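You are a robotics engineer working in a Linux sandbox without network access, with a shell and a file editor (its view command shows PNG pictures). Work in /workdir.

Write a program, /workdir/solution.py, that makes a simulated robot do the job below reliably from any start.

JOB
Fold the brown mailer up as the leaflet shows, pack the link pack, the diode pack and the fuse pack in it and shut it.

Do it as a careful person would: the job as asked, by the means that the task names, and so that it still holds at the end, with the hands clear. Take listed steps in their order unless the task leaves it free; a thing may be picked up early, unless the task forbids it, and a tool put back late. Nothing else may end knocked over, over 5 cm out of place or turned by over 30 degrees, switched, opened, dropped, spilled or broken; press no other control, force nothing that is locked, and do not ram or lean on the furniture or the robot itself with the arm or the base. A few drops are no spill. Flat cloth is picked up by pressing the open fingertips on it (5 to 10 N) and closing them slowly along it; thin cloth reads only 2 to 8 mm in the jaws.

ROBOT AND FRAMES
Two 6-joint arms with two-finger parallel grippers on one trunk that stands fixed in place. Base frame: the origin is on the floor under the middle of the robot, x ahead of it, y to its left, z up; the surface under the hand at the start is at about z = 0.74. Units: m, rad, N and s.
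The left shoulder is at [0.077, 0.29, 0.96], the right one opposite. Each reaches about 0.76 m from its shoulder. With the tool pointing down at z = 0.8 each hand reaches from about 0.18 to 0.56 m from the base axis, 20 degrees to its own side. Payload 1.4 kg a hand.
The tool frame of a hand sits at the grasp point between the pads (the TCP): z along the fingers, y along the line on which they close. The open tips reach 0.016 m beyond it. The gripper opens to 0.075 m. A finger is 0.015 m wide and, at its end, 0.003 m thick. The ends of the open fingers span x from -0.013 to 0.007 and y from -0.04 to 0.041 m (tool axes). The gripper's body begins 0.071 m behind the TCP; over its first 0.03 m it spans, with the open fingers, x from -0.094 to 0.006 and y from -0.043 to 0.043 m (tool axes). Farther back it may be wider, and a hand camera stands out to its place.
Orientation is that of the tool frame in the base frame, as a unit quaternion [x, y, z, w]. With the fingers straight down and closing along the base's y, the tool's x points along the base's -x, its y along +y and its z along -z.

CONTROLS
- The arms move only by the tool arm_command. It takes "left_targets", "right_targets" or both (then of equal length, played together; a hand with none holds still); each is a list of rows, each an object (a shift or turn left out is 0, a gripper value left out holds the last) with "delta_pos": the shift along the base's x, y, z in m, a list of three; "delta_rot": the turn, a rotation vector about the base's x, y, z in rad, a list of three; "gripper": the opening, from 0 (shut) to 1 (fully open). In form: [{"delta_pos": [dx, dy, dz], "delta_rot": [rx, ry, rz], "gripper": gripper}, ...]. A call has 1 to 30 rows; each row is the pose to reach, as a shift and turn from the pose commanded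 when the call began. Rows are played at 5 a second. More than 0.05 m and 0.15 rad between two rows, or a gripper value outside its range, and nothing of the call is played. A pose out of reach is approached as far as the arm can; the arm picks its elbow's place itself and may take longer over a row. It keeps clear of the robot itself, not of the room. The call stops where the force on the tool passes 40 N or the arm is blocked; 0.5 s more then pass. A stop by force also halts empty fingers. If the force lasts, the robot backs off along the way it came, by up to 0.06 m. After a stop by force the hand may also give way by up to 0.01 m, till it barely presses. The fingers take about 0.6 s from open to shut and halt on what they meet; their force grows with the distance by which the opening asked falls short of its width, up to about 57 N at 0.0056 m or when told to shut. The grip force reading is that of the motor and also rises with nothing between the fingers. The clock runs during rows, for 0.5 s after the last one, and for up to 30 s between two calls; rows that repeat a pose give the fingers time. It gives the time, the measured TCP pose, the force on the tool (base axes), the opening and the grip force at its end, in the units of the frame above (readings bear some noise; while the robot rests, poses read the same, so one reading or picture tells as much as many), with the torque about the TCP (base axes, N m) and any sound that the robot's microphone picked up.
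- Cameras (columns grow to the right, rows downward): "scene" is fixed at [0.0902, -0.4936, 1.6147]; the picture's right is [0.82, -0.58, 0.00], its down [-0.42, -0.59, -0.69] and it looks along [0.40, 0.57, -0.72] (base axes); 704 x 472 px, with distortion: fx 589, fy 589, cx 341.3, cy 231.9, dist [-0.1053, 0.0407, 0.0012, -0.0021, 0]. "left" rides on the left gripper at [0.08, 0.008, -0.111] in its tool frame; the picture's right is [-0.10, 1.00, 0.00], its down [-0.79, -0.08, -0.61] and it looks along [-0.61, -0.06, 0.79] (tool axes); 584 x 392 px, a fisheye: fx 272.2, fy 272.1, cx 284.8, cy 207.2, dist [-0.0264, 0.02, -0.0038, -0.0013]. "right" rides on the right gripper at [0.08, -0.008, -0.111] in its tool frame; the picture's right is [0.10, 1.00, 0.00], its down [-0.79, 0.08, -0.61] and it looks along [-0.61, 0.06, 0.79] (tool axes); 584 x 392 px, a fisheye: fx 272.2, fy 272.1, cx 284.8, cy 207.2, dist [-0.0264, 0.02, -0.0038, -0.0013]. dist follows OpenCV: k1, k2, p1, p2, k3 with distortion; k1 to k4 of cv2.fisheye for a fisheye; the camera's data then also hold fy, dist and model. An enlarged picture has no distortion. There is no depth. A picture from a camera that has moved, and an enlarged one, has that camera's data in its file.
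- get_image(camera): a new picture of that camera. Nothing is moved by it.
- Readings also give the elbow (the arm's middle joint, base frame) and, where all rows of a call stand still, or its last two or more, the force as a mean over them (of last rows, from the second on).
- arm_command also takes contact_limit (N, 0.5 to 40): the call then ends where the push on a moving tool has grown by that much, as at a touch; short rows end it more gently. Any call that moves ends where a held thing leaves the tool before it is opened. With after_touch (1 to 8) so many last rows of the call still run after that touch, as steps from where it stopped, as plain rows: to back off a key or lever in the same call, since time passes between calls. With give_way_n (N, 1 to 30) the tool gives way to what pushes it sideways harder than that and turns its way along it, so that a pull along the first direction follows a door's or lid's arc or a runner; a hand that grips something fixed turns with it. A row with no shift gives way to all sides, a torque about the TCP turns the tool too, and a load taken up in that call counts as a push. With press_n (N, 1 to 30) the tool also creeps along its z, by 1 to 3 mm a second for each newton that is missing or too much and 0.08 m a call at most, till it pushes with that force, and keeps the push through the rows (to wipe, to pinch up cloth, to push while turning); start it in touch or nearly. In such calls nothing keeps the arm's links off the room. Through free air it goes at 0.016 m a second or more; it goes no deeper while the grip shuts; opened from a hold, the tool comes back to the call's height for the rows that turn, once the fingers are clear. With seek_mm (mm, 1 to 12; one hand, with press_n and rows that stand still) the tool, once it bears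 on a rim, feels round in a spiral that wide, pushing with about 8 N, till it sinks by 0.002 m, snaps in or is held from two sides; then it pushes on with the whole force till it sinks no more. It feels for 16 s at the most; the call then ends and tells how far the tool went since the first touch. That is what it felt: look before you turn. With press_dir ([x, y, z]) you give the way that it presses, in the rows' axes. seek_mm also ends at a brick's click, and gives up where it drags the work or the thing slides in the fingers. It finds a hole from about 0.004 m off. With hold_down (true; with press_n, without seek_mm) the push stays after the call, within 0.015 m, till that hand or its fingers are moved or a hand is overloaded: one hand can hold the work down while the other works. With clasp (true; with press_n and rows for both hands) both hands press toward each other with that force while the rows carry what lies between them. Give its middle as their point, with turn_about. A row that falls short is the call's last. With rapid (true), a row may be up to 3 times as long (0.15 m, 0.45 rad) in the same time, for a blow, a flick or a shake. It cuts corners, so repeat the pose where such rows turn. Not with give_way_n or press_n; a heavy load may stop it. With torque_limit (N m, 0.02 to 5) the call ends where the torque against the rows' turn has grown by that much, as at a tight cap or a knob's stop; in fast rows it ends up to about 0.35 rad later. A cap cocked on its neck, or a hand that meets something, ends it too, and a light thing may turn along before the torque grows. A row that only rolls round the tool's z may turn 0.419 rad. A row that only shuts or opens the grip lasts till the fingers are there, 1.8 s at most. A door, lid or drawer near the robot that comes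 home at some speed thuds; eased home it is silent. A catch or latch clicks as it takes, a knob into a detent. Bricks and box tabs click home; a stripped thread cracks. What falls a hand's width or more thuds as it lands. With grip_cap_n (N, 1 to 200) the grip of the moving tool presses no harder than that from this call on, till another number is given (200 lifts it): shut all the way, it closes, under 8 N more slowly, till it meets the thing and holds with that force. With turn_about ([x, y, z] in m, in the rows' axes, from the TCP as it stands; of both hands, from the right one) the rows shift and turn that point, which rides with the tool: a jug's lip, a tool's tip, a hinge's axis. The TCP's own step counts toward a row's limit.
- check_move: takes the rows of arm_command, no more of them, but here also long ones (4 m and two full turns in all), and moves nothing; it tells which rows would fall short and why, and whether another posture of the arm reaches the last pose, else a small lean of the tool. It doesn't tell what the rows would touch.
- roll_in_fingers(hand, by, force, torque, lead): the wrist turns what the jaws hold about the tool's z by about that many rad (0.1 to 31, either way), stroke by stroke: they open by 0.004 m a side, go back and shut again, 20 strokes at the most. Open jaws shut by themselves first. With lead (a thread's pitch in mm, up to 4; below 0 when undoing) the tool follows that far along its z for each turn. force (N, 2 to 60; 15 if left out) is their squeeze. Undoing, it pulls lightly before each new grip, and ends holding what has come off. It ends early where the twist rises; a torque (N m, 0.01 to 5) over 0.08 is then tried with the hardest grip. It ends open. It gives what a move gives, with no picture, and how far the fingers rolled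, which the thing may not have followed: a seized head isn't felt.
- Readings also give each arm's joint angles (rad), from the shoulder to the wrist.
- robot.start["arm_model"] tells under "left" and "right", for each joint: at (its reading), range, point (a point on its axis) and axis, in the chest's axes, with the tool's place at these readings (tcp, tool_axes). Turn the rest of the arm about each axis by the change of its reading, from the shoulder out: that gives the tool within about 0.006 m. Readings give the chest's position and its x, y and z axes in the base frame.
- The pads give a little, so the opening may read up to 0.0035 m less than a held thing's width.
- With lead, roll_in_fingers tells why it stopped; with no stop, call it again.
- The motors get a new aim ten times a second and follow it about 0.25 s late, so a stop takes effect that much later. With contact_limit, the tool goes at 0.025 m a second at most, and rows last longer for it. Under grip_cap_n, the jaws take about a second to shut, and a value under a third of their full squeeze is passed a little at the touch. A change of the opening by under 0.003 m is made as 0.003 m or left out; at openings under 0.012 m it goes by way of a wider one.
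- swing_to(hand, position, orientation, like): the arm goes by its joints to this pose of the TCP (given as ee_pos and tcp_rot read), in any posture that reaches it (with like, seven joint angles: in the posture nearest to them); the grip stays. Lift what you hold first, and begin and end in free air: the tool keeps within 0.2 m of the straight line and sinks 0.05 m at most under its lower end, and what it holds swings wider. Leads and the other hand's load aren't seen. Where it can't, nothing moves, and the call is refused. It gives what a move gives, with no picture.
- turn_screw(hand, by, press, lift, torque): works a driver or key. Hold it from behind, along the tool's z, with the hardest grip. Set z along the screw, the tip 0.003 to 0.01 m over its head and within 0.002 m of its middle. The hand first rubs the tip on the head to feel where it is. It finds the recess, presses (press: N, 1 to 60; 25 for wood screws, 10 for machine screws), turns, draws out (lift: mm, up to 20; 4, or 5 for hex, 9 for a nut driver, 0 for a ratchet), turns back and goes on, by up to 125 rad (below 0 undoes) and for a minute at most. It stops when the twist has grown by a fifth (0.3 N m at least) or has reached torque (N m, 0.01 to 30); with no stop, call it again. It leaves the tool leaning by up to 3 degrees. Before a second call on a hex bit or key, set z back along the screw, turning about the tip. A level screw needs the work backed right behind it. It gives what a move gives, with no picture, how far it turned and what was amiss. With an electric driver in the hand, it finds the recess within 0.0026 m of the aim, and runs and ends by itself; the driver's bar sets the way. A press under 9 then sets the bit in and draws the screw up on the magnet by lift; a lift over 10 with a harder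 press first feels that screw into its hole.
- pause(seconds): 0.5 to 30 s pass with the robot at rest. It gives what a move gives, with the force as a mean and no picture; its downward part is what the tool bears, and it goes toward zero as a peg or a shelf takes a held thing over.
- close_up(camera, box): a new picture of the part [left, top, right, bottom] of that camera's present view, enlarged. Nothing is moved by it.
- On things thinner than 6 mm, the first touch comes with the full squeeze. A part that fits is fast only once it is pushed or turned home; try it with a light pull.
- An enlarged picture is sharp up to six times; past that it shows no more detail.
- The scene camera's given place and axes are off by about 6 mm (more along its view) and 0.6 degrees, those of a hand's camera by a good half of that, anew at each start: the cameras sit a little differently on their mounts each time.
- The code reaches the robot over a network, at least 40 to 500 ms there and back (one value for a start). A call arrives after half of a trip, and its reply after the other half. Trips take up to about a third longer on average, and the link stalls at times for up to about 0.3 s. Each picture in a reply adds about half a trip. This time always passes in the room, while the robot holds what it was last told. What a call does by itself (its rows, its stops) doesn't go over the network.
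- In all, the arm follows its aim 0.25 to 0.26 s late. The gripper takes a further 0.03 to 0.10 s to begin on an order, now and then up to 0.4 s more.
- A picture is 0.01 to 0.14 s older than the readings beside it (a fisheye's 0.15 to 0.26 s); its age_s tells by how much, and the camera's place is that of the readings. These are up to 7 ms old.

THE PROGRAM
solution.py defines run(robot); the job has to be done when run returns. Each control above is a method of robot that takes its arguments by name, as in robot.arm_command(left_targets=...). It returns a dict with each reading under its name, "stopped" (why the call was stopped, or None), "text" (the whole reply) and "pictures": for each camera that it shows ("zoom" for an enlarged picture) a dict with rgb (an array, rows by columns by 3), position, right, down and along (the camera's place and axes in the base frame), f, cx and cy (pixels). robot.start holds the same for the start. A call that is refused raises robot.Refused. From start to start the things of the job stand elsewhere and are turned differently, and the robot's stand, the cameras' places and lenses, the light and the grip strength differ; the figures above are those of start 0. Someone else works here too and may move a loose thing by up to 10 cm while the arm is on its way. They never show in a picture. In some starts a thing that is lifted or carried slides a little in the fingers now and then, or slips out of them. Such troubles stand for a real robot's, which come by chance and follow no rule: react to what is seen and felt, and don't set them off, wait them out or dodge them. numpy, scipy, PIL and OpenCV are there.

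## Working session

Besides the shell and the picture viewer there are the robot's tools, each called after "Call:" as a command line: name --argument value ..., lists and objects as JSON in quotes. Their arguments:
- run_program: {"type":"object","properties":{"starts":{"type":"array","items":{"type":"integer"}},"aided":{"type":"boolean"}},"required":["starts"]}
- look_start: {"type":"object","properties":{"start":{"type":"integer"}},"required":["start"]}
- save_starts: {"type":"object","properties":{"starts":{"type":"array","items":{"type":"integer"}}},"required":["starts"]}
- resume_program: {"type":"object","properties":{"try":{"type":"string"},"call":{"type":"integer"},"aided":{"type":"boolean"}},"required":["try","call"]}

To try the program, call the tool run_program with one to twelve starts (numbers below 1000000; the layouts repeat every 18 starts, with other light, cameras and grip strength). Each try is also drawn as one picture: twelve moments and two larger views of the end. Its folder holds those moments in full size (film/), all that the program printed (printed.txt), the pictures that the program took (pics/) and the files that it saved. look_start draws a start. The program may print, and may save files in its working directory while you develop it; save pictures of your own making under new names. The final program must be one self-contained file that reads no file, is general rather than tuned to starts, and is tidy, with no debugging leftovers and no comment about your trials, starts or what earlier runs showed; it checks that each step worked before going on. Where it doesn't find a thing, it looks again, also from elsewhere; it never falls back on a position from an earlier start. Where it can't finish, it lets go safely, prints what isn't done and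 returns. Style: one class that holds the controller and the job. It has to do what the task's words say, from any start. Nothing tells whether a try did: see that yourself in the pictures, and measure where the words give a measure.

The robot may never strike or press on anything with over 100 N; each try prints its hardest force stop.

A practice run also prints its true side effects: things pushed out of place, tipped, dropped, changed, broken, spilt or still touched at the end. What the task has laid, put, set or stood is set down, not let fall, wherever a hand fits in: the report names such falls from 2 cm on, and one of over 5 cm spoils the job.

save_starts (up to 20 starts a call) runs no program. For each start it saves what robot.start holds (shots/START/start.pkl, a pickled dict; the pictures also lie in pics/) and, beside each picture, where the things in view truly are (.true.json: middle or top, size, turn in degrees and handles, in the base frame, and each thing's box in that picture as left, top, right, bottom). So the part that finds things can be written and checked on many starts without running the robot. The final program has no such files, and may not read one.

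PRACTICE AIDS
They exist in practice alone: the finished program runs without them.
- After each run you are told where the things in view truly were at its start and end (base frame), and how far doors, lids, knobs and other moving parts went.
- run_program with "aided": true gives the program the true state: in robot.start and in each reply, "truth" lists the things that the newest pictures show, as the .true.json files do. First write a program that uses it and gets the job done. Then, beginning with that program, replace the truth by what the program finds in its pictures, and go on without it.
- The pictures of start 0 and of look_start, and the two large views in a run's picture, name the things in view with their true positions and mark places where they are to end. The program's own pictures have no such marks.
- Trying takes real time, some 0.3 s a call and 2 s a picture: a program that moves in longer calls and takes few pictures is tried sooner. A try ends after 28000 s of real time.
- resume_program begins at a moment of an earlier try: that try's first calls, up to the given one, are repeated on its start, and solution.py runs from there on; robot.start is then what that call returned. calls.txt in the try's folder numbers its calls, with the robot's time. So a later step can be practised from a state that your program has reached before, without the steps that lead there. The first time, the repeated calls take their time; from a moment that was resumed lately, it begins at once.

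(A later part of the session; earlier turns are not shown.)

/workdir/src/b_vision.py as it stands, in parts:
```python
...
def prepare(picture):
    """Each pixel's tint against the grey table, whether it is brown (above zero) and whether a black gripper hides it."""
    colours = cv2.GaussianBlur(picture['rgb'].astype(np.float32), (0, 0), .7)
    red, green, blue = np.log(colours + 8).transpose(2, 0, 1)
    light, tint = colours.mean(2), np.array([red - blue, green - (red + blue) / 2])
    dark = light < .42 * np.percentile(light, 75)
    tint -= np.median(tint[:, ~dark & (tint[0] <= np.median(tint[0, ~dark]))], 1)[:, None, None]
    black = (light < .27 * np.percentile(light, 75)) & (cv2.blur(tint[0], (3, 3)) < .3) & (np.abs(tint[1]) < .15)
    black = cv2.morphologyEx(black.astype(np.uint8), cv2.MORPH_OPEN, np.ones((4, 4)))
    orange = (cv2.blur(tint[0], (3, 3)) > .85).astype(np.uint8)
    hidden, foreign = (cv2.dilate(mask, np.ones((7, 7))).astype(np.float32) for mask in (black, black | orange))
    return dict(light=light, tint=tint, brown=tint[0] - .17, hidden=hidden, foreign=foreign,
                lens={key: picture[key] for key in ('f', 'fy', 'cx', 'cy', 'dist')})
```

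```bash
cd /workdir; cat src/e_seeing.py src/f_packs.py
```

```text
    # ------------------------------------------------------------------ seeing

    def view(self, hand):
        """A new picture of a hand's camera, with what is needed to place it."""
        picture = self.robot.get_image(camera=hand)['pictures'][hand]
        joints = inverse(hand, read_camera(picture) @ invert(self.mount[hand]))[0]
        return dict(prepare(picture), hand=hand, mount=self.mount[hand],
                    joints=self.true_joints(hand, joints) - self.offsets(hand))

    def mailer(self):
        return on_table(*self.state[PLACE])

    def bend(self, crease):
        return self.state[BENDS][CREASES.index(crease)]

    def survey(self):
        """Finds the flat blank, calibrates both arms on it from several sides, and maps the table."""
        spread = np.r_[.03, .03, 6, np.full(len(CREASES), .5), ARM_SPREAD, ARM_SPREAD]
        for _ in range(3):
            views = []
            for x, y, z, *turned in SURVEY:
                self.travel({hand: (upright([x, y, z], *turned), 0) for hand in HANDS}, hold=2)
                views += [self.view(hand) for hand in HANDS]
            start = np.zeros(UNKNOWNS)
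            start[PLACE] = find_blank(views, start)
            state, _, agree, in_sight = fit(views, start, spread, REACHES)
            if (agree.sum(1) >= .6 * in_sight.sum(1)).all():
                break
        else:
            raise RuntimeError('the flat blank was not found')
        self.state, self.frame = state, on_table(*state[PLACE])
        for hand in HANDS:
            self.aim[hand] = self.aim[hand] + self.offsets(hand)
        self.packs = {name: find_pack(views, state, name) for name in PACKS}
        obstacles = find_obstacles(views, state, [pack for pack in self.packs.values() if pack])
        self.obstacles = obstacles.astype(np.float32)
        self.walls = grown(cv2.erode(self.obstacles * (GRID[..., 0] > .25), np.ones((11, 11))), .06)

    def rest(self, *hands):
        """Brings hands to where they are out of the way and see the mailer."""
        self.frame = self.site
        self.travel({hand: (REST, 0, SLACK) for hand in hands}, hold=2)
        self.frame = self.mailer()

    def look(self, *hands, expected=()):
        self.rest(*hands)
        self.locate([self.view(hand) for hand in hands], dict(expected))
        if self.holder:
            self.straighten()

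    def locate(self, views, expected):
        """Finds the mailer and its creases' angles anew; expected gives those that a step has changed."""
        state, self.agreement = refit(views, self.state, expected)
        if self.agreement < .6:
            raise RuntimeError('the mailer was not recognised')
        self.state = state
        self.frame = self.mailer()

    # ------------------------------------------------------------------ the table and the packs

    def drag(self, keys, shifts, force, pull):
        """Presses fingertips on a flat thing and, if it is there, draws each of them over the table by its shift."""
        self.move({hand: [(shifted(T, z=.008), 0), shifted(T, z=.004), (T, 0, -2 * Z), (T, 0, -force * Z)]
                   for hand, T in keys.items()}, step=.015)
        if all(self.tip(hand)[2] > apply(T, TIP)[2] - .007 for hand, T in keys.items()):
            ends = {hand: self.tip(hand) + shifts[hand] for hand in keys}
            pushes = {hand: pull * unit(shifts[hand]) - force * Z for hand in keys}
            self.move({hand: [(T, 0, pushes[hand]), shifted(T, *shifts[hand])] for hand, T in keys.items()}, step=.008)
            self.move({hand: shifted(self.aimed(hand), *np.clip(ends[hand] - self.tip(hand), -.02, .02)[:2])
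                       for hand in keys}, step=.008)
        self.move({hand: [(self.here(hand), 0, SLACK), shifted(self.here(hand), z=.06)] for hand in keys}, step=.015)

    def pack_cells(self, *names):
        packs = [self.packs[name] for name in names if self.packs[name]]
        return drawn([placed([footprint(size)], *place)[0] for *place, size in packs])

    def work_room(self, x, y):
        """The cells that the blank and the fingers need for folding at this place."""
        return drawn(placed([*BLANK, FLAP_ROOM, FORK_ROOM], x, y, 0) + placed([FLAP_ROOM], TRAY_X, y, 0))

    def choose_site(self):
        """Picks the place for folding: in easy reach of both arms and clear of other things."""
        obstacles, packs = self.obstacles * (GRID[..., 0] > .25), self.pack_cells(*PACKS)

        def cost(place):
            room = self.work_room(*place)
            crowded = (obstacles * np.maximum(room, drawn(placed([ELBOW_ROOM], *place, 0)))).sum()
            return crowded + .05 * (packs * room).sum() + 200 * np.linalg.norm(np.subtract(place, (.375, .055)))

        places = [(x, y) for x in np.arange(.34, .381, .004) for y in np.arange(.01, .091, .005)]
        self.site = on_table(*min(places, key=cost), 0)

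    def clear_site(self):
        """Slides the packs out of the blank's way and the fingers'."""
        self.choose_site()
        way = [place_of(blend(self.mailer(), self.site, share)) for share in np.linspace(0, 1, 8)]
        room = np.maximum(self.work_room(*self.site[:2, 3]), drawn([o for place in way for o in placed(BLANK, *place)]))
        for _ in range(5):
            crowding = {name: (self.pack_cells(name) * room).sum() for name in PACKS}
            plans = [(*self.plan_slide(name, room), name) for name in PACKS if crowding[name] > 3]
            plans = [plan for plan in plans if plan[1] is not None]
            if not plans:
                return
            _, way, name = min(plans, key=lambda plan: plan[0])
            self.slide(name, *way)

    def grasp(self, pack):
        """A hand and base-frame pose that can take a pack by its long sides, or None."""
        x, y, yaw, size = pack
        for hand in sorted(HANDS, key=lambda hand: -SIGN[hand] * (y - self.site[1, 3])):
            poses = [on_table(x, y, yaw + flip) @ upright([.003, 0, size[2] - .01], 0, 33) for flip in (0, 180)]
            poses = [T for T in poses if self.reachable(hand, T) and self.reachable(hand, shifted(T, z=.07))]
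            if poses:
                return hand, max(poses, key=lambda T: inverse(hand, T)[1])
        return None

    def plan_slide(self, name, room):
        """Cost and way (hand, fingertip pose, shift) of the best slide of a pack off these cells and into reach."""
        x, y, yaw, size = self.packs[name]
        hand = LEFT if y > self.site[1, 3] else RIGHT
        mailer = BLANK if self.bend('back') < 45 else [footprint((.15, .24))]
        others = self.pack_cells(*set(PACKS) - {name}) + drawn(placed(mailer, *self.state[PLACE]))
        shape = stamp(placed([footprint(size, .005)], 0, 0, yaw))
        bumps = covered(self.obstacles + .3 * others, shape)
        shifts = square_grid(.2, .008).reshape(-1, 2)
        paths = on_grid(bumps, np.linspace(0, 1, 25)[:, None, None] * shifts + [x, y])
        costs = (paths.max(0) + paths[-1] + .5 * on_grid(covered(room, shape), shifts + [x, y])
                 + 60 * np.linalg.norm(shifts, axis=1))
        heading = np.arctan2(y - SHOULDER[hand][1], x - SHOULDER[hand][0]) / DEG
        presses = [on_table(x, y, heading) @ upright([0, 0, size[2]], 0, lean) for lean in (10, 20, 0, 30, 38, -10, 45)]
        presses = [T for T in presses if self.reachable(hand, T) and self.reachable(hand, shifted(T, z=.07))]
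        unreached = 5 if room.any() else 100
        best = (np.inf, None)
        for cost, shift in sorted(zip(costs, map(tuple, shifts))):
            if cost >= best[0]:
                break
            nearer = np.add(shift, .015 * unit(np.array(shift)))
            press = next((T for T in presses if self.reachable(hand, shifted(T, *shift))), None)
            if press is not None:
                cost += unreached * any(self.grasp((x + dx, y + dy, yaw, size)) is None for dx, dy in (shift, nearer))
                best = min(best, (cost, (hand, press, shift) if any(shift) else None), key=lambda plan: plan[0])
        return best

    def hover(self, hand, name, T, gap):
        """Goes over a pose at a pack and looks again; gives the pose as it now is, or None if the pack has gone."""
        self.frame, before = pose([0, 0, TABLE]), self.packs[name]
        T = invert(self.frame) @ T
        high = max(.07, min(.14, self.tip(hand)[2] - T[2, 3]))
        self.travel({hand: [(sided(hand, shifted(T, z=z)), gap) for z in (high, .07)]}, hold=2)
        self.packs[name] = now = find_pack([self.view(hand)], self.state, name)
        if now is None or np.hypot(*np.subtract(now[:2], before[:2])) > .025:
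            return None
        turned = (now[2] - before[2] + 90) % 180 - 90
        T = pose([*now[:2], 0], turn(Z, turned)) @ pose([-before[0], -before[1], 0]) @ T
        return sided(hand, T) if abs(turned) < 20 else None

    def slide(self, name, hand, press, shift):
        """Draws a pack over the table with the shut fingertips on its top."""
        T = self.hover(hand, name, press, 0)
        if T is not None:
            self.drag({hand: T}, {hand: np.array([shift[0], SIGN[hand] * shift[1], 0])}, 3, 1)
            self.packs[name] = find_pack([self.view(hand)], self.state, name)
        self.rest(hand)

    def search(self, name):
        """Looks for a pack from one place after another."""
        for T in SEARCH:
            for hand in sorted(HANDS, key=lambda hand: -SIGN[hand] * SLOTS[name]):
                self.frame = self.site
                self.travel({hand: (T, 0)}, hold=2)
                self.packs[name] = find_pack([self.view(hand)], self.state, name)
                self.rest(hand)
                if self.packs[name]:
                    return
        raise RuntimeError(f'the {name} was not found')

    def is_packed(self, name):
        x, y, _ = apply(invert(self.mailer()), [*self.packs[name][:2], TABLE])
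        return abs(x) < .04 and abs(y) < .085

    def pack(self, name):
        """Puts one pack in the tray and sees that it lies there."""
        for _ in range(8):
            if not self.packs[name]:
                self.search(name)
            if self.is_packed(name):
                return
            grasp = self.grasp(self.packs[name])
            if grasp is None:
                way = self.plan_slide(name, np.zeros(GRID.shape[:2]))[1]
                if way is None:
                    break
                self.slide(name, *way)
                continue
            hand = grasp[0]
            T = self.hover(hand, name, grasp[1], JAWS)
            try:
                if T is not None:
                    self.carry(hand, name, T)
            except RuntimeError:
                self.carrying = False
                self.withdraw(hand)
                self.packs[name] = find_pack([self.view(hand)], self.state, name)
            self.look(hand)
        raise RuntimeError(f'the {name} could not be packed')

    def carry(self, hand, name, T):
        _, width, height = self.packs[name][3]
        self.move({hand: [shifted(T, z=.03), shifted(T, z=.012), shifted(T, z=.005), T]}, step=.02)
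        self.move({hand: (T, 0)}, hold=4, grip_cap_n=22)
        if abs(self.gap(hand) - width) > .006:
            raise RuntimeError('the grip missed the pack')
        self.carrying = True
        self.move({hand: shifted(T, z=.04)}, step=.02)
        self.frame, y = self.mailer(), SIGN[hand] * SLOTS[name]
        T, lean = self.aimed(hand), 190 * y
        end = astride([.007, y, height - .0045 + .0004 * abs(lean)], 33, lean)
        self.travel({hand: [shifted(T, z=.04), shifted(end, -.05, .2 - y, .095), shifted(end, -.03, -.3 * y, .095)]})
        self.move({hand: [shifted(end, -.008, -.25 * y, .075), shifted(end, 0, -.15 * y, .025), shifted(end, z=.008),
                          end]}, step=.02, hold=1)
        self.carrying = False
        self.move({hand: (end, width + .008)}, hold=2)
        self.move({hand: [shifted(end, z=.02), shifted(end, -.008, -.25 * y, .07), shifted(end, -.035, -.3 * y, .11)]},
                  step=.025)
        self.travel({hand: (SEARCH[0], JAWS)}, hold=2)
        self.packs[name] = find_pack([self.view(hand)], self.state, name)
```

```bash
cd /workdir; cat src/g_fold.py; cat dev/harness.py dev/mk.py dev/lg.sh
```

```text
    # ------------------------------------------------------------------ folding

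    def grip(self, hand, T):
        """Shuts the jaws on a panel's faces."""
        self.move({hand: (T, 0)}, hold=3, grip_cap_n=200)
        if self.gap(hand) < .0007:
            raise RuntimeError('the grip missed the card')

    def pin(self, hand, T, force, gap=0.):
        """Holds the floor down with the fingertips."""
        self.move({hand: [(shifted(T, z=.03), gap), shifted(T, z=.008), shifted(T, z=.004), (T, gap, -2 * Z),
                          (T, gap, -force * Z)]}, step=.02, grip_cap_n=20)

    def unpin(self, hand):
        T = self.here(hand)
        self.move({hand: [(T, None, SLACK), shifted(T, z=.088)]}, step=.03, angle=.13)

    def withdraw(self, hand):
        """Lets go and backs a hand out along its fingers and up."""
        T = self.here(hand)
        gap = min(JAWS, max(.025, self.gap(hand) + .012))
        self.move({hand: [(T, gap, SLACK)] * 4 + [backed(T, .03), shifted(backed(T, .04), z=.06)]}, step=.015, hold=2)

    def off_site(self, site):
        """How far the mailer's flap ends lie from where they would be at this site."""
        ends = [[0, .2, 0], [0, -.2, 0]]
        return np.linalg.norm(apply(self.mailer(), ends) - apply(site, ends), axis=1).max()

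    def bring(self):
        """Draws the blank to the work site with the fingertips of both hands."""
        for _ in range(5):
            if self.off_site(self.site) < .012:
                return
            start, self.frame = self.mailer(), pose([0, 0, TABLE])
            x = .088 if min(start[0, 3], self.site[0, 3]) < .36 else 0
            points = {hand: [apply(invert(self.frame) @ T, [x, k * .135, CARD]) * [1, k, 1] for T in (start, self.site)]
                      for hand, k in SIGN.items()}
            keys = {hand: upright(first, 0, 5) for hand, (first, _) in points.items()}
            self.travel({hand: (shifted(T, z=.07), 0) for hand, T in keys.items()}, hold=2)
            self.locate([self.view(hand) for hand in HANDS], {})
            if self.off_site(start) < .008:
                self.frame = pose([0, 0, TABLE])
                shifts = {hand: last - first + .003 * unit(last - first) for hand, (first, last) in points.items()}
                self.drag(keys, shifts, 9, 5)
                self.state[PLACE] = place_of(self.site)
                self.look(*HANDS)
        raise RuntimeError('the blank would not slide into reach')

    def pinch_up(self, hand, toe, outward, width, turned, roll):
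        """Sets one fingertip down behind a crease, takes the panel's edge with the other and rolls the panel up."""
        toe, side = np.array(toe), -np.sign(upright(toe, *turned)[:3, 1] @ outward)
        edge = toe @ outward + width

        def rolled(angle, gap=JAWS):
            R = turn(np.cross(outward, Z), angle)
            return pose(toe - R @ toe, R) @ upright(toe, *turned, finger_tip(side, gap + .002))

        self.travel({hand: (shifted(rolled(4), z=.04), JAWS)})
        self.move({hand: shifted(rolled(4), z=.008)})
        self.move({hand: [(rolled(4), JAWS, -2 * Z)] * 2 + [(rolled(4), JAWS, -14 * Z)]}, step=.004)
        toe[:2] = self.tip(hand, finger_tip(side, JAWS + .002))[:2]
        width = edge - toe @ outward
        gap = min(JAWS, width + .009)
        self.move({hand: [(rolled(4, gap), gap), rolled(1, gap), rolled(-2.5, gap)]}, hold=1, grip_cap_n=20)
        short = to_vector(self.here(hand)[:3, :3] @ self.aimed(hand)[:3, :3].T) @ np.cross(outward, Z) / DEG
        flat = -2.5 - np.clip(short, 0, 3)
        self.move({hand: [(rolled(flat, gap), gap, -19 * Z), (rolled(flat, width), 0)]}, hold=2, grip_cap_n=10)
        # The outer finger slides up to the edge as its load goes over to the other one.
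        self.move({hand: [rolled(angle, width) for angle in np.linspace(flat, 5, 11)]})
        self.move({hand: [rolled(angle, self.gap(hand)) for angle in np.linspace(12, roll, 4)]}, hold=3)
        self.move({hand: [(rolled(roll), JAWS, -10 * Z)] * 3 + [(rolled(30), JAWS, SLACK), shifted(rolled(24), z=.006),
                                                               shifted(rolled(24), z=.045)]}, step=.02)

    def lift_flap(self, hand):
        self.pinch_up(hand, [-.008, .171, CARD], Y, .0665, (0, 10, 0), 48)
        self.look(hand, expected={f'{hand} inner': 20})

    def lift_front(self):
        self.pinch_up(RIGHT, [-.052, .06, CARD], -X, .069, (-90, 0, -20), 44)
        self.look(RIGHT, expected={'front': 17})

    def raise_front(self):
        """Bends the front wall far over, so that it springs back to upright."""
        lean = np.interp(self.mailer()[0, 3], [.34, .37], [2, 20])
        start = shifted(front_push(17, lean)[0], -.013)
        holder = upright([.04, .045, CARD], -90, 0, -36)
        self.travel({RIGHT: (shifted(start, z=.06), JAWS), LEFT: (shifted(holder, z=.06), .0225)})
        self.pin(LEFT, holder, 25, .0225)
        self.move({RIGHT: creeping(start)}, step=.02)
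        self.move({RIGHT: [front_push(angle, lean) for angle in (17, 30, 45, 60, 75, 90, 105, 120)]}, step=.007)
        for last, angle in ((120, 137), (137, 151), (151, 151)):
            force = turn(Y, angle - last) @ self.needed_force(RIGHT) + turn(Y, angle) @ Z * .08 * (angle - last)
            self.move({RIGHT: (front_push(angle)[0], .045, force * min(1, 13 / np.linalg.norm(force)))}, .006, hold=1)
        self.wait(10)
        easing = [(*front_push(angle)[:2], share * front_push(angle)[2])
                  for angle, share in ((135, .6), (120, .4), (100, .1), (75, 0))]
        self.move({RIGHT: easing + [shifted(backed(easing[-1][0], .04), z=.01)]}, step=.015)
        self.unpin(LEFT)
        self.look(*HANDS, expected={'front': 88, 'left front ear': -14, 'right front ear': -14})

    def raise_back(self):
        """Lifts the blank by its front wall, takes the right wing and stands the back wall and lid up by it."""
        fork, pin = wing_fork(), upright([-.008, 0, CARD], -90, 10, -16)
        self.travel({RIGHT: (shifted(fork, 0, .06, .06), .06), LEFT: (shifted(front_grip(), z=.05), .045)})
        self.move({LEFT: front_grip()}, step=.025)
        self.grip(LEFT, front_grip())
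        self.move({LEFT: [front_grip(5), front_grip(17)],
                   RIGHT: [shifted(fork, 0, .06, .03), shifted(fork, 0, .055, .005)]}, step=.015, hold=1)
        self.move({RIGHT: fork}, step=.015)
        raised = [wing_grip(12, 27, .178, .11, 86), wing_grip(27, 22, .178, .11, 100)]
        self.move({LEFT: [front_grip(8.5), front_grip()], RIGHT: raised}, step=.015, hold=1)
        self.grip(RIGHT, raised[-1])
        self.move({LEFT: [(front_grip(), .0225)] * 3 + [shifted(front_grip(), z=.045), (shifted(pin, z=.085), 0)]},
                  step=.025)
        self.pin(LEFT, pin, 16)
        self.locate([self.view(LEFT)], {'back': 22, 'lid': 4, 'right wing': 22})
        tip = self.tip(RIGHT)
        at = (.0565 + np.hypot(tip[0] - .0565, tip[2]), .092 + (tip[1] - .092) / np.cos(22 * DEG), 100)
        self.move({RIGHT: [(wing_grip(back, wing, *at), 0, turn(Y, -back) @ [-.5, 0, .7 + .024 * back])
                           for back, wing in ((40, 20), (60, 15), (82, 7))]}, hold=1)
        lag = np.clip(self.aimed(RIGHT)[0, 3] - self.here(RIGHT)[0, 3] - .003, -.01, 0)
        self.move({RIGHT: (shifted(wing_grip(83, 7, *at), lag), 0, [-3, 0, -11])})
        self.unpin(LEFT)
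        self.travel({LEFT: upright([-.04, .2, .12], -60, 10, -25)})
        self.holder, self.hold, self.hold_push, self.hold_lead = RIGHT, wing_grip(88, 4, *at), np.array([-3, 0, -14]), lag
        self.steady()
        self.look(LEFT, expected={'back': 86, 'lid': 2, 'right wing': 4})

    def steady(self):
        """Has the holding hand press the mailer on the table, where the mailer now is."""
        self.move({self.holder: (shifted(self.hold, self.hold_lead), 0, self.hold_push)}, hold=1)

    def straighten(self):
        """Moves the holding hand so that the back wall, as last seen, comes upright."""
        error = self.bend('back') - 89
        if abs(error) > 2.5 and min(self.bend(f'{hand} top') for hand in HANDS) < 60:
            self.hold_lead = np.clip(self.hold_lead + .001 * error, -.016, .005)
        self.steady()

    def shift_tray(self):
        """Draws the mailer by its floor to where its sides can be reached; the hand on the lid goes along."""
        self.site = on_table(TRAY_X, self.site[1, 3], 0)
        hand, pin = OTHER[self.holder], upright([-.012, .05, CARD], -90, 10, -28)
        for _ in range(4):
            shift = apply(invert(self.mailer()), self.site[:3, 3])
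            if np.linalg.norm(shift * [1, .6, 0]) < .016:
                return
            way, held = shift * [1, SIGN[hand], 0], shifted(self.hold, self.hold_lead)
            self.travel({hand: (shifted(pin, z=.1), 0)})
            self.pin(hand, pin, 9)
            start, extra = self.tip(hand), .005 * unit(way)
            self.move({hand: [pin, (pin, 0, 6 * unit(way) - 9 * Z), shifted(pin, *way + 2 * extra)],
                       self.holder: [(held, 0, [-3, 0, 0]), held, shifted(held, *way * [1, -1, 0])]}, step=.006)
            lag = np.clip(start + way + extra - self.tip(hand), -.015, .015)
            self.move({hand: shifted(self.aimed(hand), *lag[:2])}, step=.006)
            self.state[PLACE][:2] += (self.own_axes(hand) @ (self.tip(hand) - start - extra))[:2]
            self.frame = self.mailer()
            self.steady()
            self.unpin(hand)
            self.look(hand)

    def fold_back_ear(self, hand):
        def key(angle, effort=1.):
            T, axes = back_ear_push(angle)
            return T, 0, effort * axes[:, 2] * (.4 + .016 * angle)

        start = key(-24)[0]
        self.travel({hand: (shifted(start, -.01, .045, .05), 0)})
        self.move({hand: [shifted(start, 0, .03, .02), start]}, step=.025)
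        self.move({hand: [key(angle) for angle in np.linspace(-10, 135, 10)]}, step=.01, angle=.12, hold=15)
        self.move({hand: [key(120, .4), key(95, 0), key(70, 0), shifted(key(70)[0], 0, .05, .06)]}, step=.02, angle=.14)
        self.look(hand, expected={f'{hand} back ear': 77})

    def fold_front_ear(self, hand):
        T = front_ear_grip(32)[0]
        start = shifted(T, *apply(front_ear_grip(-8)[0], TIP) - apply(T, TIP))
        self.travel({hand: (shifted(start, z=.06), .041)})
        self.move({hand: start}, step=.02)
        self.move({hand: [(start, .015), (blend(start, T, .5), 0)]})
        self.grip(hand, T)
        self.move({hand: [front_ear_grip(angle) for angle in np.linspace(40, 150, 7)]}, angle=.13, hold=20)
        end = front_ear_grip(88, 0)
        self.move({hand: [front_ear_grip(120, .4), end] + [(end[0], .019)] * 2 + [shifted(end[0], z=.045)]},
                  step=.02, angle=.14)
        self.state[BENDS][CREASES.index(f'{hand} front ear')] = 85
        self.look(hand)

    def take_hold(self, hand, T, push, lead=0.):
        """Presses the mailer down with a hand that has gripped it, and has the other hand let go."""
        other, keys = self.holder, {hand: (shifted(T, lead), 0, push)}
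        if other:
            keys[other] = (self.here(other), 0, SLACK)
        self.move(keys)
        held, self.holder, self.hold, self.hold_push, self.hold_lead = self.hold, hand, T, np.array(push), lead
        if other:
            self.release(other, held)
            self.look(other)

    def release(self, hand, held):
        """Opens a holding hand and takes it off the lid or the front wall."""
        T, on_lid = self.here(hand), apply(held, TIP)[0] > 0
        self.move({hand: [(T, 0, SLACK)] + [(T, .035)] * 3 + [shifted(T, 0, .055 * on_lid, .08)]}, step=.025)

    def lid_grip(self, x, y, heading):
        """Grip on the lid as it now stands, over the wing."""
        return face_grip(panel('lid', back=self.bend('back'), lid=self.bend('lid')), x, y, -heading)

    def take_lid(self, hand):
        T = self.lid_grip(.162, .083, 122)
        self.travel({hand: [(shifted(T, -.04, .06, .09), .055), shifted(T, 0, .055, .08)]})
        self.move({hand: [backed(T, .02), T]}, step=.025)
        self.grip(hand, T)
        self.take_hold(hand, wing_grip(88, 0, .162, .083, 122), [-3, 0, -18], -.003)

    def roll_side(self, hand):
        """Raises a side wall by its flap and rolls the flap over the ears."""
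        start = shifted(flap_edge_push(0, 21, 22, .016), y=.011)
        self.travel({hand: (shifted(start, 0, -.005, .05), 0)})
        self.move({hand: [shifted(start, z=.015), start]}, step=.015)
        keys = [(flap_edge_push(*at), 0, [0, -1.4, .7]) for at in ((0, 22, 23, .016), (8, 38, 25, .018), (22, 58, 28, .02))]
        keys += [flap_face_push(*at) for at in ((40, 82, .044, 32, 0, 1.1), (58, 106, .042, 34, .02, 1.2))]
        self.move({hand: keys}, step=.01)
        self.move({hand: [flap_face_push(76, 130, .042, 30, .06, 1.2), flap_face_push(88, 152, .043, 26, JAWS, 1.3)]}, .01)
        self.move({hand: flap_pinch(175, .036, 26)}, step=.006, hold=2, grip_cap_n=12)
        self.move({hand: flap_pinch(192, .036, 24)}, step=.004)
        self.lock_side(hand)

    def lock_side(self, hand):
        """Pinches the inner wall against the outer one and presses them down till the tabs click."""
        self.move({hand: [flap_pinch(208, .036, 22), flap_pinch(220, .037, 19), flap_pinch(232, .038, 15)]},
                  step=.004, grip_cap_n=12)
        T, _, force = flap_pinch(255, .041, 4)
        self.move({hand: (T, .0165, force)}, step=.006)
        clicked = False
        for squeeze in (12, 14, 16):
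            self.move({hand: palm_press(.026, 0, 0)}, hold=4, grip_cap_n=squeeze)
            if self.gap(hand) > .022:
                raise RuntimeError('the inner wall caught on an ear')
            for force in (10, 16, 21):
                self.move({hand: palm_press(.011, 0, force)}, step=.006, hold=2)
                clicked = 'click' in self.reading['text']
                if clicked:
                    break
            if clicked:
                break
        self.move({hand: palm_press(.008, .018, 19)}, hold=4)
        T = palm_press(.012, 0, 0)[0]
        self.move({hand: [(T, .026, SLACK), shifted(T, z=.02), shifted(T, z=.085)]}, step=.025, hold=1)
        self.look(hand, expected={f'{hand} {name}': 90 for name in ('outer', 'top', 'inner', 'front ear', 'back ear')})

    def let_go(self):
        hand, self.holder = self.holder, None
        self.release(hand, self.hold)
        self.look(hand)

    def sweep(self, hand, push_at, force_at, stages, seconds, holder_push=None):
        """Pushes a flap through its arc in stages, correcting for how far the fingertips trail at each."""
        lead = np.zeros(3)
        for stage, (first, last) in enumerate(zip(stages, stages[1:]), 2):
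            angles = np.linspace(first, last, int((last - first) / 14) + 2)[1:]
            keys = {hand: [(shifted(T, *axes @ lead), 0, axes[:, 2] * force_at(angle))
                           for angle, (T, axes) in zip(angles, map(push_at, angles))]}
< truncated lines 263-271 >
...e, force in forces]
        self.move({hand: keys + [shifted(keys[-1][0], *away)]}, step=.02, angle=.14)

    def take_lid_high(self, hand):
        steep, T = (self.lid_grip(.188, .081, heading) for heading in (130, 116))
        self.travel({hand: [(shifted(steep, -.08, .09, .04), .045), shifted(steep, 0, .085, .04)]})
        self.move({hand: [backed(T, .02), T]}, step=.025)
        self.grip(hand, T)
        self.take_hold(hand, wing_grip(88, 0, .188, .081, 116), [0, 0, -12])

    def take_front(self, hand):
        T = upright([-.0565, .062, .044], -90, 0, -36)
        self.travel({hand: (shifted(T, z=.06), .034)})
        self.move({hand: T}, step=.02)
        self.grip(hand, T)
        self.take_hold(hand, T, [0, 0, -8])

    def fold_tuck(self, hand):
        start = shifted(tuck_push(0)[0], .022)
        self.travel({hand: [(shifted(start, -.05, .12), 0), shifted(start, 0, .09, .01)]})
        self.move({hand: start}, step=.025)
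        self.sweep(hand, tuck_push, lambda angle: np.interp(angle, [0, 15, 45, 90, 130], [.6, 1.9, 3, 3.9, 4.6]),
                   (0, 40, 75, 105, 126, 126), 5, lambda angle: np.interp(angle, [0, 20, 60, 120], [0, 2, 2.5, 0]) * X)
        self.ease_off(hand, tuck_push, ((105, 1.5), (80, 0), (55, 0)), (-.01, .115, 0))
        self.look(hand, expected={'tuck': 78})

    def fold_wing(self, hand):
        def push_at(angle):
            return wing_push(angle, lid_give)

        lid_give = 0 if apply(self.hold, TIP)[0] > 0 else 8
        start = shifted(push_at(0)[0], .018)
        self.travel({hand: (shifted(start, 0, .04, .03), 0)})
        self.move({hand: start}, step=.025)
        self.sweep(hand, push_at, lambda angle: .5 + .015 * angle, (0, 70, 125, 155), 3.5)
        self.ease_off(hand, push_at, ((130, .8), (100, 0), (70, 0)), (-.03, .05, .02))
        self.look(hand, expected={f'{hand} wing': 90})

    def shut(self, hand):
        """Pinches the tuck flap to the lid, leads it in behind the front wall and presses the lid down."""
        lead = np.zeros(3)

        def stage(keys, gain=.8, **options):
            self.move({hand: [(shifted(T, *lead), gap, push) for T, gap, push in keys]}, **options)
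            lead[:] = np.clip(lead + gain * (apply(keys[-1][0], TIP) - self.tip(hand)), -.015, .015)

        start, gap, _ = tuck_pinch(0, 66, .042, -5, 40, 0, .06)
        self.travel({hand: [(shifted(start, -.05, .04, .03), gap), shifted(start, z=.015)]})
        stage([tuck_pinch(0, 80, .042, -5, 40, 0, .058), tuck_pinch(3, 97, .04, -5, 39, 1, .054),
               tuck_pinch(6, 110, .038, -5, 38, 1.5, .046)], step=.007, grip_cap_n=14)
        stage([tuck_pinch(9, 118, .037, -5, 37, 1.5), tuck_pinch(13, 122, .036, -5, 36, 2)], step=.006, hold=1)
        stage([tuck_pinch(24, 122, .036, -3, 30, 2), tuck_pinch(36, 122, .036, 5, 24, 2)], step=.009)
        stage([tuck_pinch(46, 122, .036, 15, 20, 1.5), tuck_pinch(56, 121, .036, 24, 18, 1.5)], step=.009)
        stage([tuck_pinch(68, 118, .036, 32, 18, 1.5)], gain=.5, step=.008)
        stage([lid_press(69, 26, 2, .032, .046), lid_press(71, 15, 2.5, .028, .055), lid_press(75, 4, 3, .026, .06)],
              gain=0, step=.006)
        stage([lid_press(83, -4, 4, .025, .06), lid_press(92, -8, 6, .024, .06), lid_press(92, -8, 10, .024, .06)],
              step=.008, hold=2)
        self.wait(12)
        self.unpin(hand)
        self.look(*HANDS, expected={'lid': 90, 'tuck': 90, 'left wing': 90, 'right wing': 90})

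    # ------------------------------------------------------------------ the job

    def recover(self):
        """After a mishap: renews the hold on the mailer, takes the free hands away and looks."""
        self.carrying, self.frame = False, self.mailer()
        if self.holder:
            self.steady()
        free = [hand for hand in HANDS if hand != self.holder]
        for hand in free:
            self.withdraw(hand)
        self.look(*free)

    def until_bent(self, crease, angle, step, *arguments):
        """Repeats a step till the crease is seen to stay bent by this angle."""
        for _ in range(4):
            if self.bend(crease) >= angle:
                return
            try:
                step(*arguments)
            except RuntimeError as error:
                print(f'Trying the {crease} again: {error}')
                self.recover()
        if self.bend(crease) < angle:
            raise RuntimeError(f'the {crease} would not stay folded')

    def fold_ears(self, hand):
        self.until_bent(f'{hand} back ear', 60, self.fold_back_ear, hand)
        self.until_bent(f'{hand} front ear', 60, self.fold_front_ear, hand)

    def steps(self):
        return [('find the blank', [self.survey]),
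                ('make room', [self.clear_site]),
                ('bring the blank', [self.bring]),
                ('lift the left flap', [self.until_bent, 'left inner', 12, self.lift_flap, LEFT]),
                ('lift the right flap', [self.until_bent, 'right inner', 12, self.lift_flap, RIGHT]),
                ('lift the front', [self.until_bent, 'front', 12, self.lift_front]),
                ('raise the front', [self.until_bent, 'front', 75, self.raise_front]),
                ('raise the back', [self.raise_back]),
                ('take lid left', [self.take_lid, LEFT]),
                ('shift', [self.shift_tray]),
                ('right ears', [self.fold_ears, RIGHT]),
                ('right side', [self.until_bent, 'right top', 60, self.roll_side, RIGHT]),
                ('take lid right', [self.take_lid, RIGHT]),
                ('shift again', [self.shift_tray]),
                ('left ears', [self.fold_ears, LEFT]),
                ('left side', [self.until_bent, 'left top', 60, self.roll_side, LEFT]),
                ('let go', [self.let_go]),
                *((f'pack the {name}', [self.pack, name]) for name in PACKS),
                ('take lid high', [self.take_lid_high, LEFT]),
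                ('tuck', [self.until_bent, 'tuck', 50, self.fold_tuck, RIGHT]),
                ('right wing', [self.until_bent, 'right wing', 60, self.fold_wing, RIGHT]),
                ('take front', [self.take_front, RIGHT]),
                ('left wing', [self.until_bent, 'left wing', 60, self.fold_wing, LEFT]),
                ('let go front', [self.let_go]),
                ('shut', [self.shut, LEFT])]

    def run(self):
        steps = self.steps()
        for done, (name, (step, *arguments)) in enumerate(steps):
            try:
                step(*arguments)
            except (RuntimeError, self.robot.Refused) as error:
                print(f'Stopped: {error}. Not done: ' + ', '.join(name for name, _ in steps[done:]))
                return


def run(robot):
    Job(robot).run()


# ======================================================================= development harness
import pickle, time, traceback, sys, base64, zlib
TRUE = {'front wall': 'front', 'back wall': 'back', 'lid': 'lid', 'tuck flap': 'tuck'}
for _h in HANDS:
    TRUE.update({f'{_h} {a}': f'{_h} {b}' for a, b in {'front ear': 'front ear', 'back ear': 'back ear', 'outer wall': 'outer', 'wall top': 'top', 'inner wall': 'inner', 'lid wing': 'wing'}.items()})
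ABBR = {c: (''.join(w[0] for w in c.split()) if ' ' in c else c) for c in CREASES}
LOG = open('log.txt', 'a')
def log(*a): print(*a, file=LOG, flush=True)
def mm(v): return '(' + ','.join(f'{1000 * x:.0f}' for x in v) + ')'
class Link:
    def __init__(s, robot):
        s.robot, s.n, s.truth, s.when, s.pic, s.tt, s.t = robot, 0, {}, {}, None, 0, 0; s.note(robot.start); s.start, s.Refused = robot.start, robot.Refused
    def note(s, r):
        s.t = r.get('t', s.t)
        for t in r.get('truth') or []: n = t['name'].replace('brown mailer ', ''); s.truth[n] = t; s.when[n] = s.n
    def __getattr__(s, k):
        f = getattr(s.robot, k)
        def call(**kw):
            s.n += 1; r = f(**kw); s.note(r)
            if k == 'get_image': s.pic = r['pictures'][kw['camera']]
            return r
        return call
class Dbg(Job):
    G = None; nv = 0; step = ''; depth = 0; flags = ()
    def angles(s, age=0): L = s.robot; return {c: L.truth[n]['now'] for n, c in TRUE.items() if n in L.truth and L.when[n] >= L.n - age}
    def raw_true(s): m = s.robot.truth['brown mailer']; return on_table(*m['centre'][:2], m['yaw'] + 90) @ pose([-.0012, 0, 0])
    def true_frame(s): return s.G @ s.raw_true()
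    def aided(s): return 'brown mailer' in s.robot.truth and s.G is not None
    def state_text(s):
        if not s.aided(): return ''
        d = place_of(invert(s.mailer()) @ s.true_frame()); tilt = s.robot.truth['brown mailer'].get('tilt')
        moved = ''; seen = s.__dict__.setdefault('packseen', {})
        for n in PACKS:
            t = s.robot.truth.get(n)
            if t and n in seen and np.linalg.norm(np.subtract(t['centre'], seen[n])) > .003: moved += f" [{n[:4]}{mm(t['centre'])}{t['yaw']:.0f},{t.get('tilt')}]"
            if t and (n not in seen or moved): seen[n] = t['centre']
        return moved + f' box{mm(d[:2])}{d[2]:.0f}' + (f' tilt{tilt}' if tilt else '') + ' ' + ' '.join(f'{ABBR[c]}={a:.0f}' for c, a in s.angles().items() if abs(a) > .5)
    def move(s, keys, *a, **k):
        f = sys._getframe(1)
        while f.f_code.co_name in ('travel', 'move'): f = f.f_back
        try: Job.move(s, keys, *a, **k); stop = ''
        except RuntimeError as e: stop = ' STOP ' + str(e)[:160]; raise
        finally:
            txt = ' '.join(f"{h[0].upper()}{mm(s.tip(h))}e{mm(s.tip(h) - apply(s.aimed(h), TIP))}g{1000 * s.gap(h):.1f}f{np.round(np.array(s.reading[h + '_contact_force']) @ s.own_axes(h)).astype(int).tolist()}".replace(' ', '') for h in keys)
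            heard = re.search(r'heard: [^\n]*', s.reading['text'])
            log(f"  {s.robot.n} t{s.robot.t:.0f} {f.f_code.co_name} {txt}{s.state_text()}{' ' + heard[0] if heard else ''}{locals().get('stop', ' CRASH')}")
    def view(s, h):
        v = Job.view(s, h); s.nv += 1; v['n'] = s.nv; L = s.robot
        pickle.dump(dict({k: v[k] for k in ('hand', 'mount', 'joints', 'n')}, picture=L.pic, truth=dict(L.truth), angles=s.angles(10 ** 6), fresh=s.angles(), state=s.state.copy(), G=s.G, step=s.step, call=L.n,
                         arms={h: s.true_joints(h) for h in HANDS}, gaps={h: s.gap(h) for h in HANDS}), open(f'v{s.nv:03d}.pkl', 'wb'))
        return v
    def survey(s):
        Job.survey(s)
        if 'brown mailer' in s.robot.truth: s.G = s.mailer() @ invert(s.raw_true())
        log('  survey', np.round(s.state[PLACE], 3), {n: p and np.round(p[:3], 3).tolist() for n, p in s.packs.items()})
        pickle.dump(dict(state=s.state, obstacles=s.obstacles, walls=s.walls, packs=s.packs, G=s.G), open('survey.pkl', 'wb'))
    def choose_site(s): Job.choose_site(s); log('  site', np.round(place_of(s.site), 3))
    def slide(s, name, *a):
        log('  slide', name, np.round(s.packs[name][:3], 3), a[0], np.round(a[2], 3)); Job.slide(s, name, *a); s.pack_text(name)
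    def pack_text(s, name):
        t = s.robot.truth.get(name); p = s.packs[name]
        log('  pack', name, p and np.round(p[:3], 3), 'true', t and s.aided() and (np.round(apply(s.G, t['centre']), 3), t['yaw'], t.get('tilt'), mm(apply(invert(s.raw_true()), t['centre']))))
    def hover(s, hand, name, *a): T = Job.hover(s, hand, name, *a); s.pack_text(name); return T
    def carry(s, hand, name, *a): Job.carry(s, hand, name, *a); s.pack_text(name)
    def locate(s, views, expected, *a, **k):
        before = s.state.copy(); t0 = time.process_time(); err = None
        try: Job.locate(s, views, expected, *a, **k)
        except RuntimeError as e: err = e
        pickle.dump(dict(views=[v['n'] for v in views], expected=expected, before=before, after=s.state.copy(), step=s.step), open(f'loc{views[0]["n"]:03d}.pkl', 'wb'))
        txt = f'  LOC v{views[0]["n"]} {np.round(s.state[PLACE], 3)} {time.process_time() - t0:.1f}s {s.agreement:.2f}' + (f' ERR {err}' if err else '')
        if s.aided():
            d = place_of(invert(s.mailer()) @ s.true_frame()); A = s.angles(len(views)); bad = np.hypot(*d[:2]) > .004 or abs(d[2]) > 1.6
            txt += f' off{mm(d[:2])}{d[2]:.1f}' + (' BAD' if bad else '') + ' ' + ' '.join(f'{ABBR[c]}={a:.0f}/{s.bend(c):.0f}' + '!' * int(abs(a - s.bend(c)) > 6) for c, a in A.items() if abs(a - s.bend(c)) > 3 or c in expected)
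            if HELP:
                err = None
                if bad: s.state[PLACE] = place_of(s.true_frame())
                for c, a in A.items():
                    if abs(a - s.bend(c)) > 6: s.state[BENDS][CREASES.index(c)] = a
                s.frame = s.mailer()
        else: txt += ' ' + ' '.join(f'{ABBR[c]}={s.bend(c):.0f}' for c in CREASES if abs(s.bend(c)) > 3)
        log(txt)
        if err: raise err
    def look(s, *hands, **k):
        Job.look(s, *hands, **k)
        if EXTRA:
            for h in hands: EXTRA(s, h)
    def steps(s):
        def wrap(i, name, step, *a):
            s.step = name; L = s.robot; log(f'== {i} {name} call {L.n} t {L.t:.0f}')
            pickle.dump(dict(job={k: v for k, v in s.__dict__.items() if k != 'robot'} | {'reading': {k: v for k, v in s.reading.items() if k not in ('pictures', 'truth', 'arm_model')}}, link=(L.n, L.truth, L.when), i=i), open(f'state{i:02d}.pkl', 'wb'))
            step(*a)
        return [(name, [wrap, i, name, *call]) for i, (name, call) in enumerate(Job.steps(s)) if FIRST <= i <= LAST]
def run(robot):
    link = Link(robot)
    if STATE:
        j = Dbg.__new__(Dbg); j.__dict__.update(STATE['job']); j.robot = link; link.n, link.truth, link.when = STATE['link']
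    else: j = Dbg(link)
    try: MAIN(j)
    except Exception: log(traceback.format_exc()); print(traceback.format_exc()[-600:])
    log('END', j.step, link.n, link.t, j.state_text()); print('END', j.step, link.n, round(link.t), j.state_text())
STATE, FIRST, LAST, HELP, EXTRA, MAIN = None, 0, 99, True, None, lambda j: j.run()
#!/usr/bin/env python3
"""mk.py [RUN STEP] [NAME=value ...] [extra.py] : solution.py = src + harness"""
import sys,glob,pickle,base64,zlib
src=''.join(open(f).read() for f in sorted(glob.glob('/workdir/src/*.py')))+open('/workdir/dev/harness.py').read()
pos=[a for a in sys.argv[1:] if '=' not in a and not a.endswith('.py')]
if pos:
    f=glob.glob(f'/workdir/runs/{pos[0]}*/state{int(pos[1]):02d}.pkl')[0]; raw=open(f,'rb').read(); st=pickle.loads(raw)
    src+=f"STATE=pickle.loads(zlib.decompress(base64.b64decode({base64.b64encode(zlib.compress(raw))!r}))); FIRST={st['i']}\n"; print('try',f.split('/')[-2],'call',st['link'][0])
for a in sys.argv[1:]:
    if a.endswith('.py'): src+=open(a).read()
    elif '=' in a: src+=a+'\n'
open('/workdir/solution.py','w').write(src); compile(src,'solution.py','exec')
#!/bin/sh
# lg.sh RUN_startN from_step to_step [all]
awk -v a=$2 -v b=$3 '/^== /{on=($2>=a&&$2<=b)} on' /workdir/runs/$1*/log.txt | { [ -n "$4" ] && cat || grep -v " rest \| survey [LR]"; } | cut -c1-${W:-200}
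```

```bash
cd /workdir; sed -i "s/brown=tint\[0\] - .17/brown=tint[0] - .2/" src/b_vision.py; grep -n "brown=" src/b_vision.py; sed -n 258,275p src/g_fold.py; python3 dev/mk.py; python3 dev/dry3.py 0 2>&1 | tail -5
```

```text
365:    return dict(light=light, tint=tint, brown=tint[0] - .2, hidden=hidden, foreign=foreign,
        lead = np.zeros(3)
        for stage, (first, last) in enumerate(zip(stages, stages[1:]), 2):
            angles = np.linspace(first, last, int((last - first) / 14) + 2)[1:]
            keys = {hand: [(shifted(T, *axes @ lead), 0, axes[:, 2] * force_at(angle))
                           for angle, (T, axes) in zip(angles, map(push_at, angles))]}
            if holder_push:
                keys[self.holder] = [(self.hold, 0, self.hold_push + holder_push(angle)) for angle in angles]
            self.move(keys, step=.011, angle=.12, hold=int(5 * seconds) * (last == stages[-1]))
            T, axes = push_at(last)
            lead = np.clip(lead + .8 * axes.T @ (apply(T, TIP) - self.tip(hand)), -.015, .015)

    def ease_off(self, hand, push_at, forces, away):
        """Lets a flap spring back against the fingertips and takes them away."""
        keys = [(push_at(angle)[0], 0, push_at(angle)[1][:, 2] * force) for angle, force in forces]
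        self.move({hand: keys + [shifted(keys[-1][0], *away)]}, step=.02, angle=.14)

    def take_lid_high(self, hand):
        steep, T = (self.lid_grip(.188, .081, heading) for heading in (130, 116))
  !! make room call 8 limit right 0.00026 
  site [0.368 0.065]
  !! raise the front call 50 table left -3.26 row 3/7
  !! take lid left call 72 table right -4.38 row 0/6
t 617 calls 231
```

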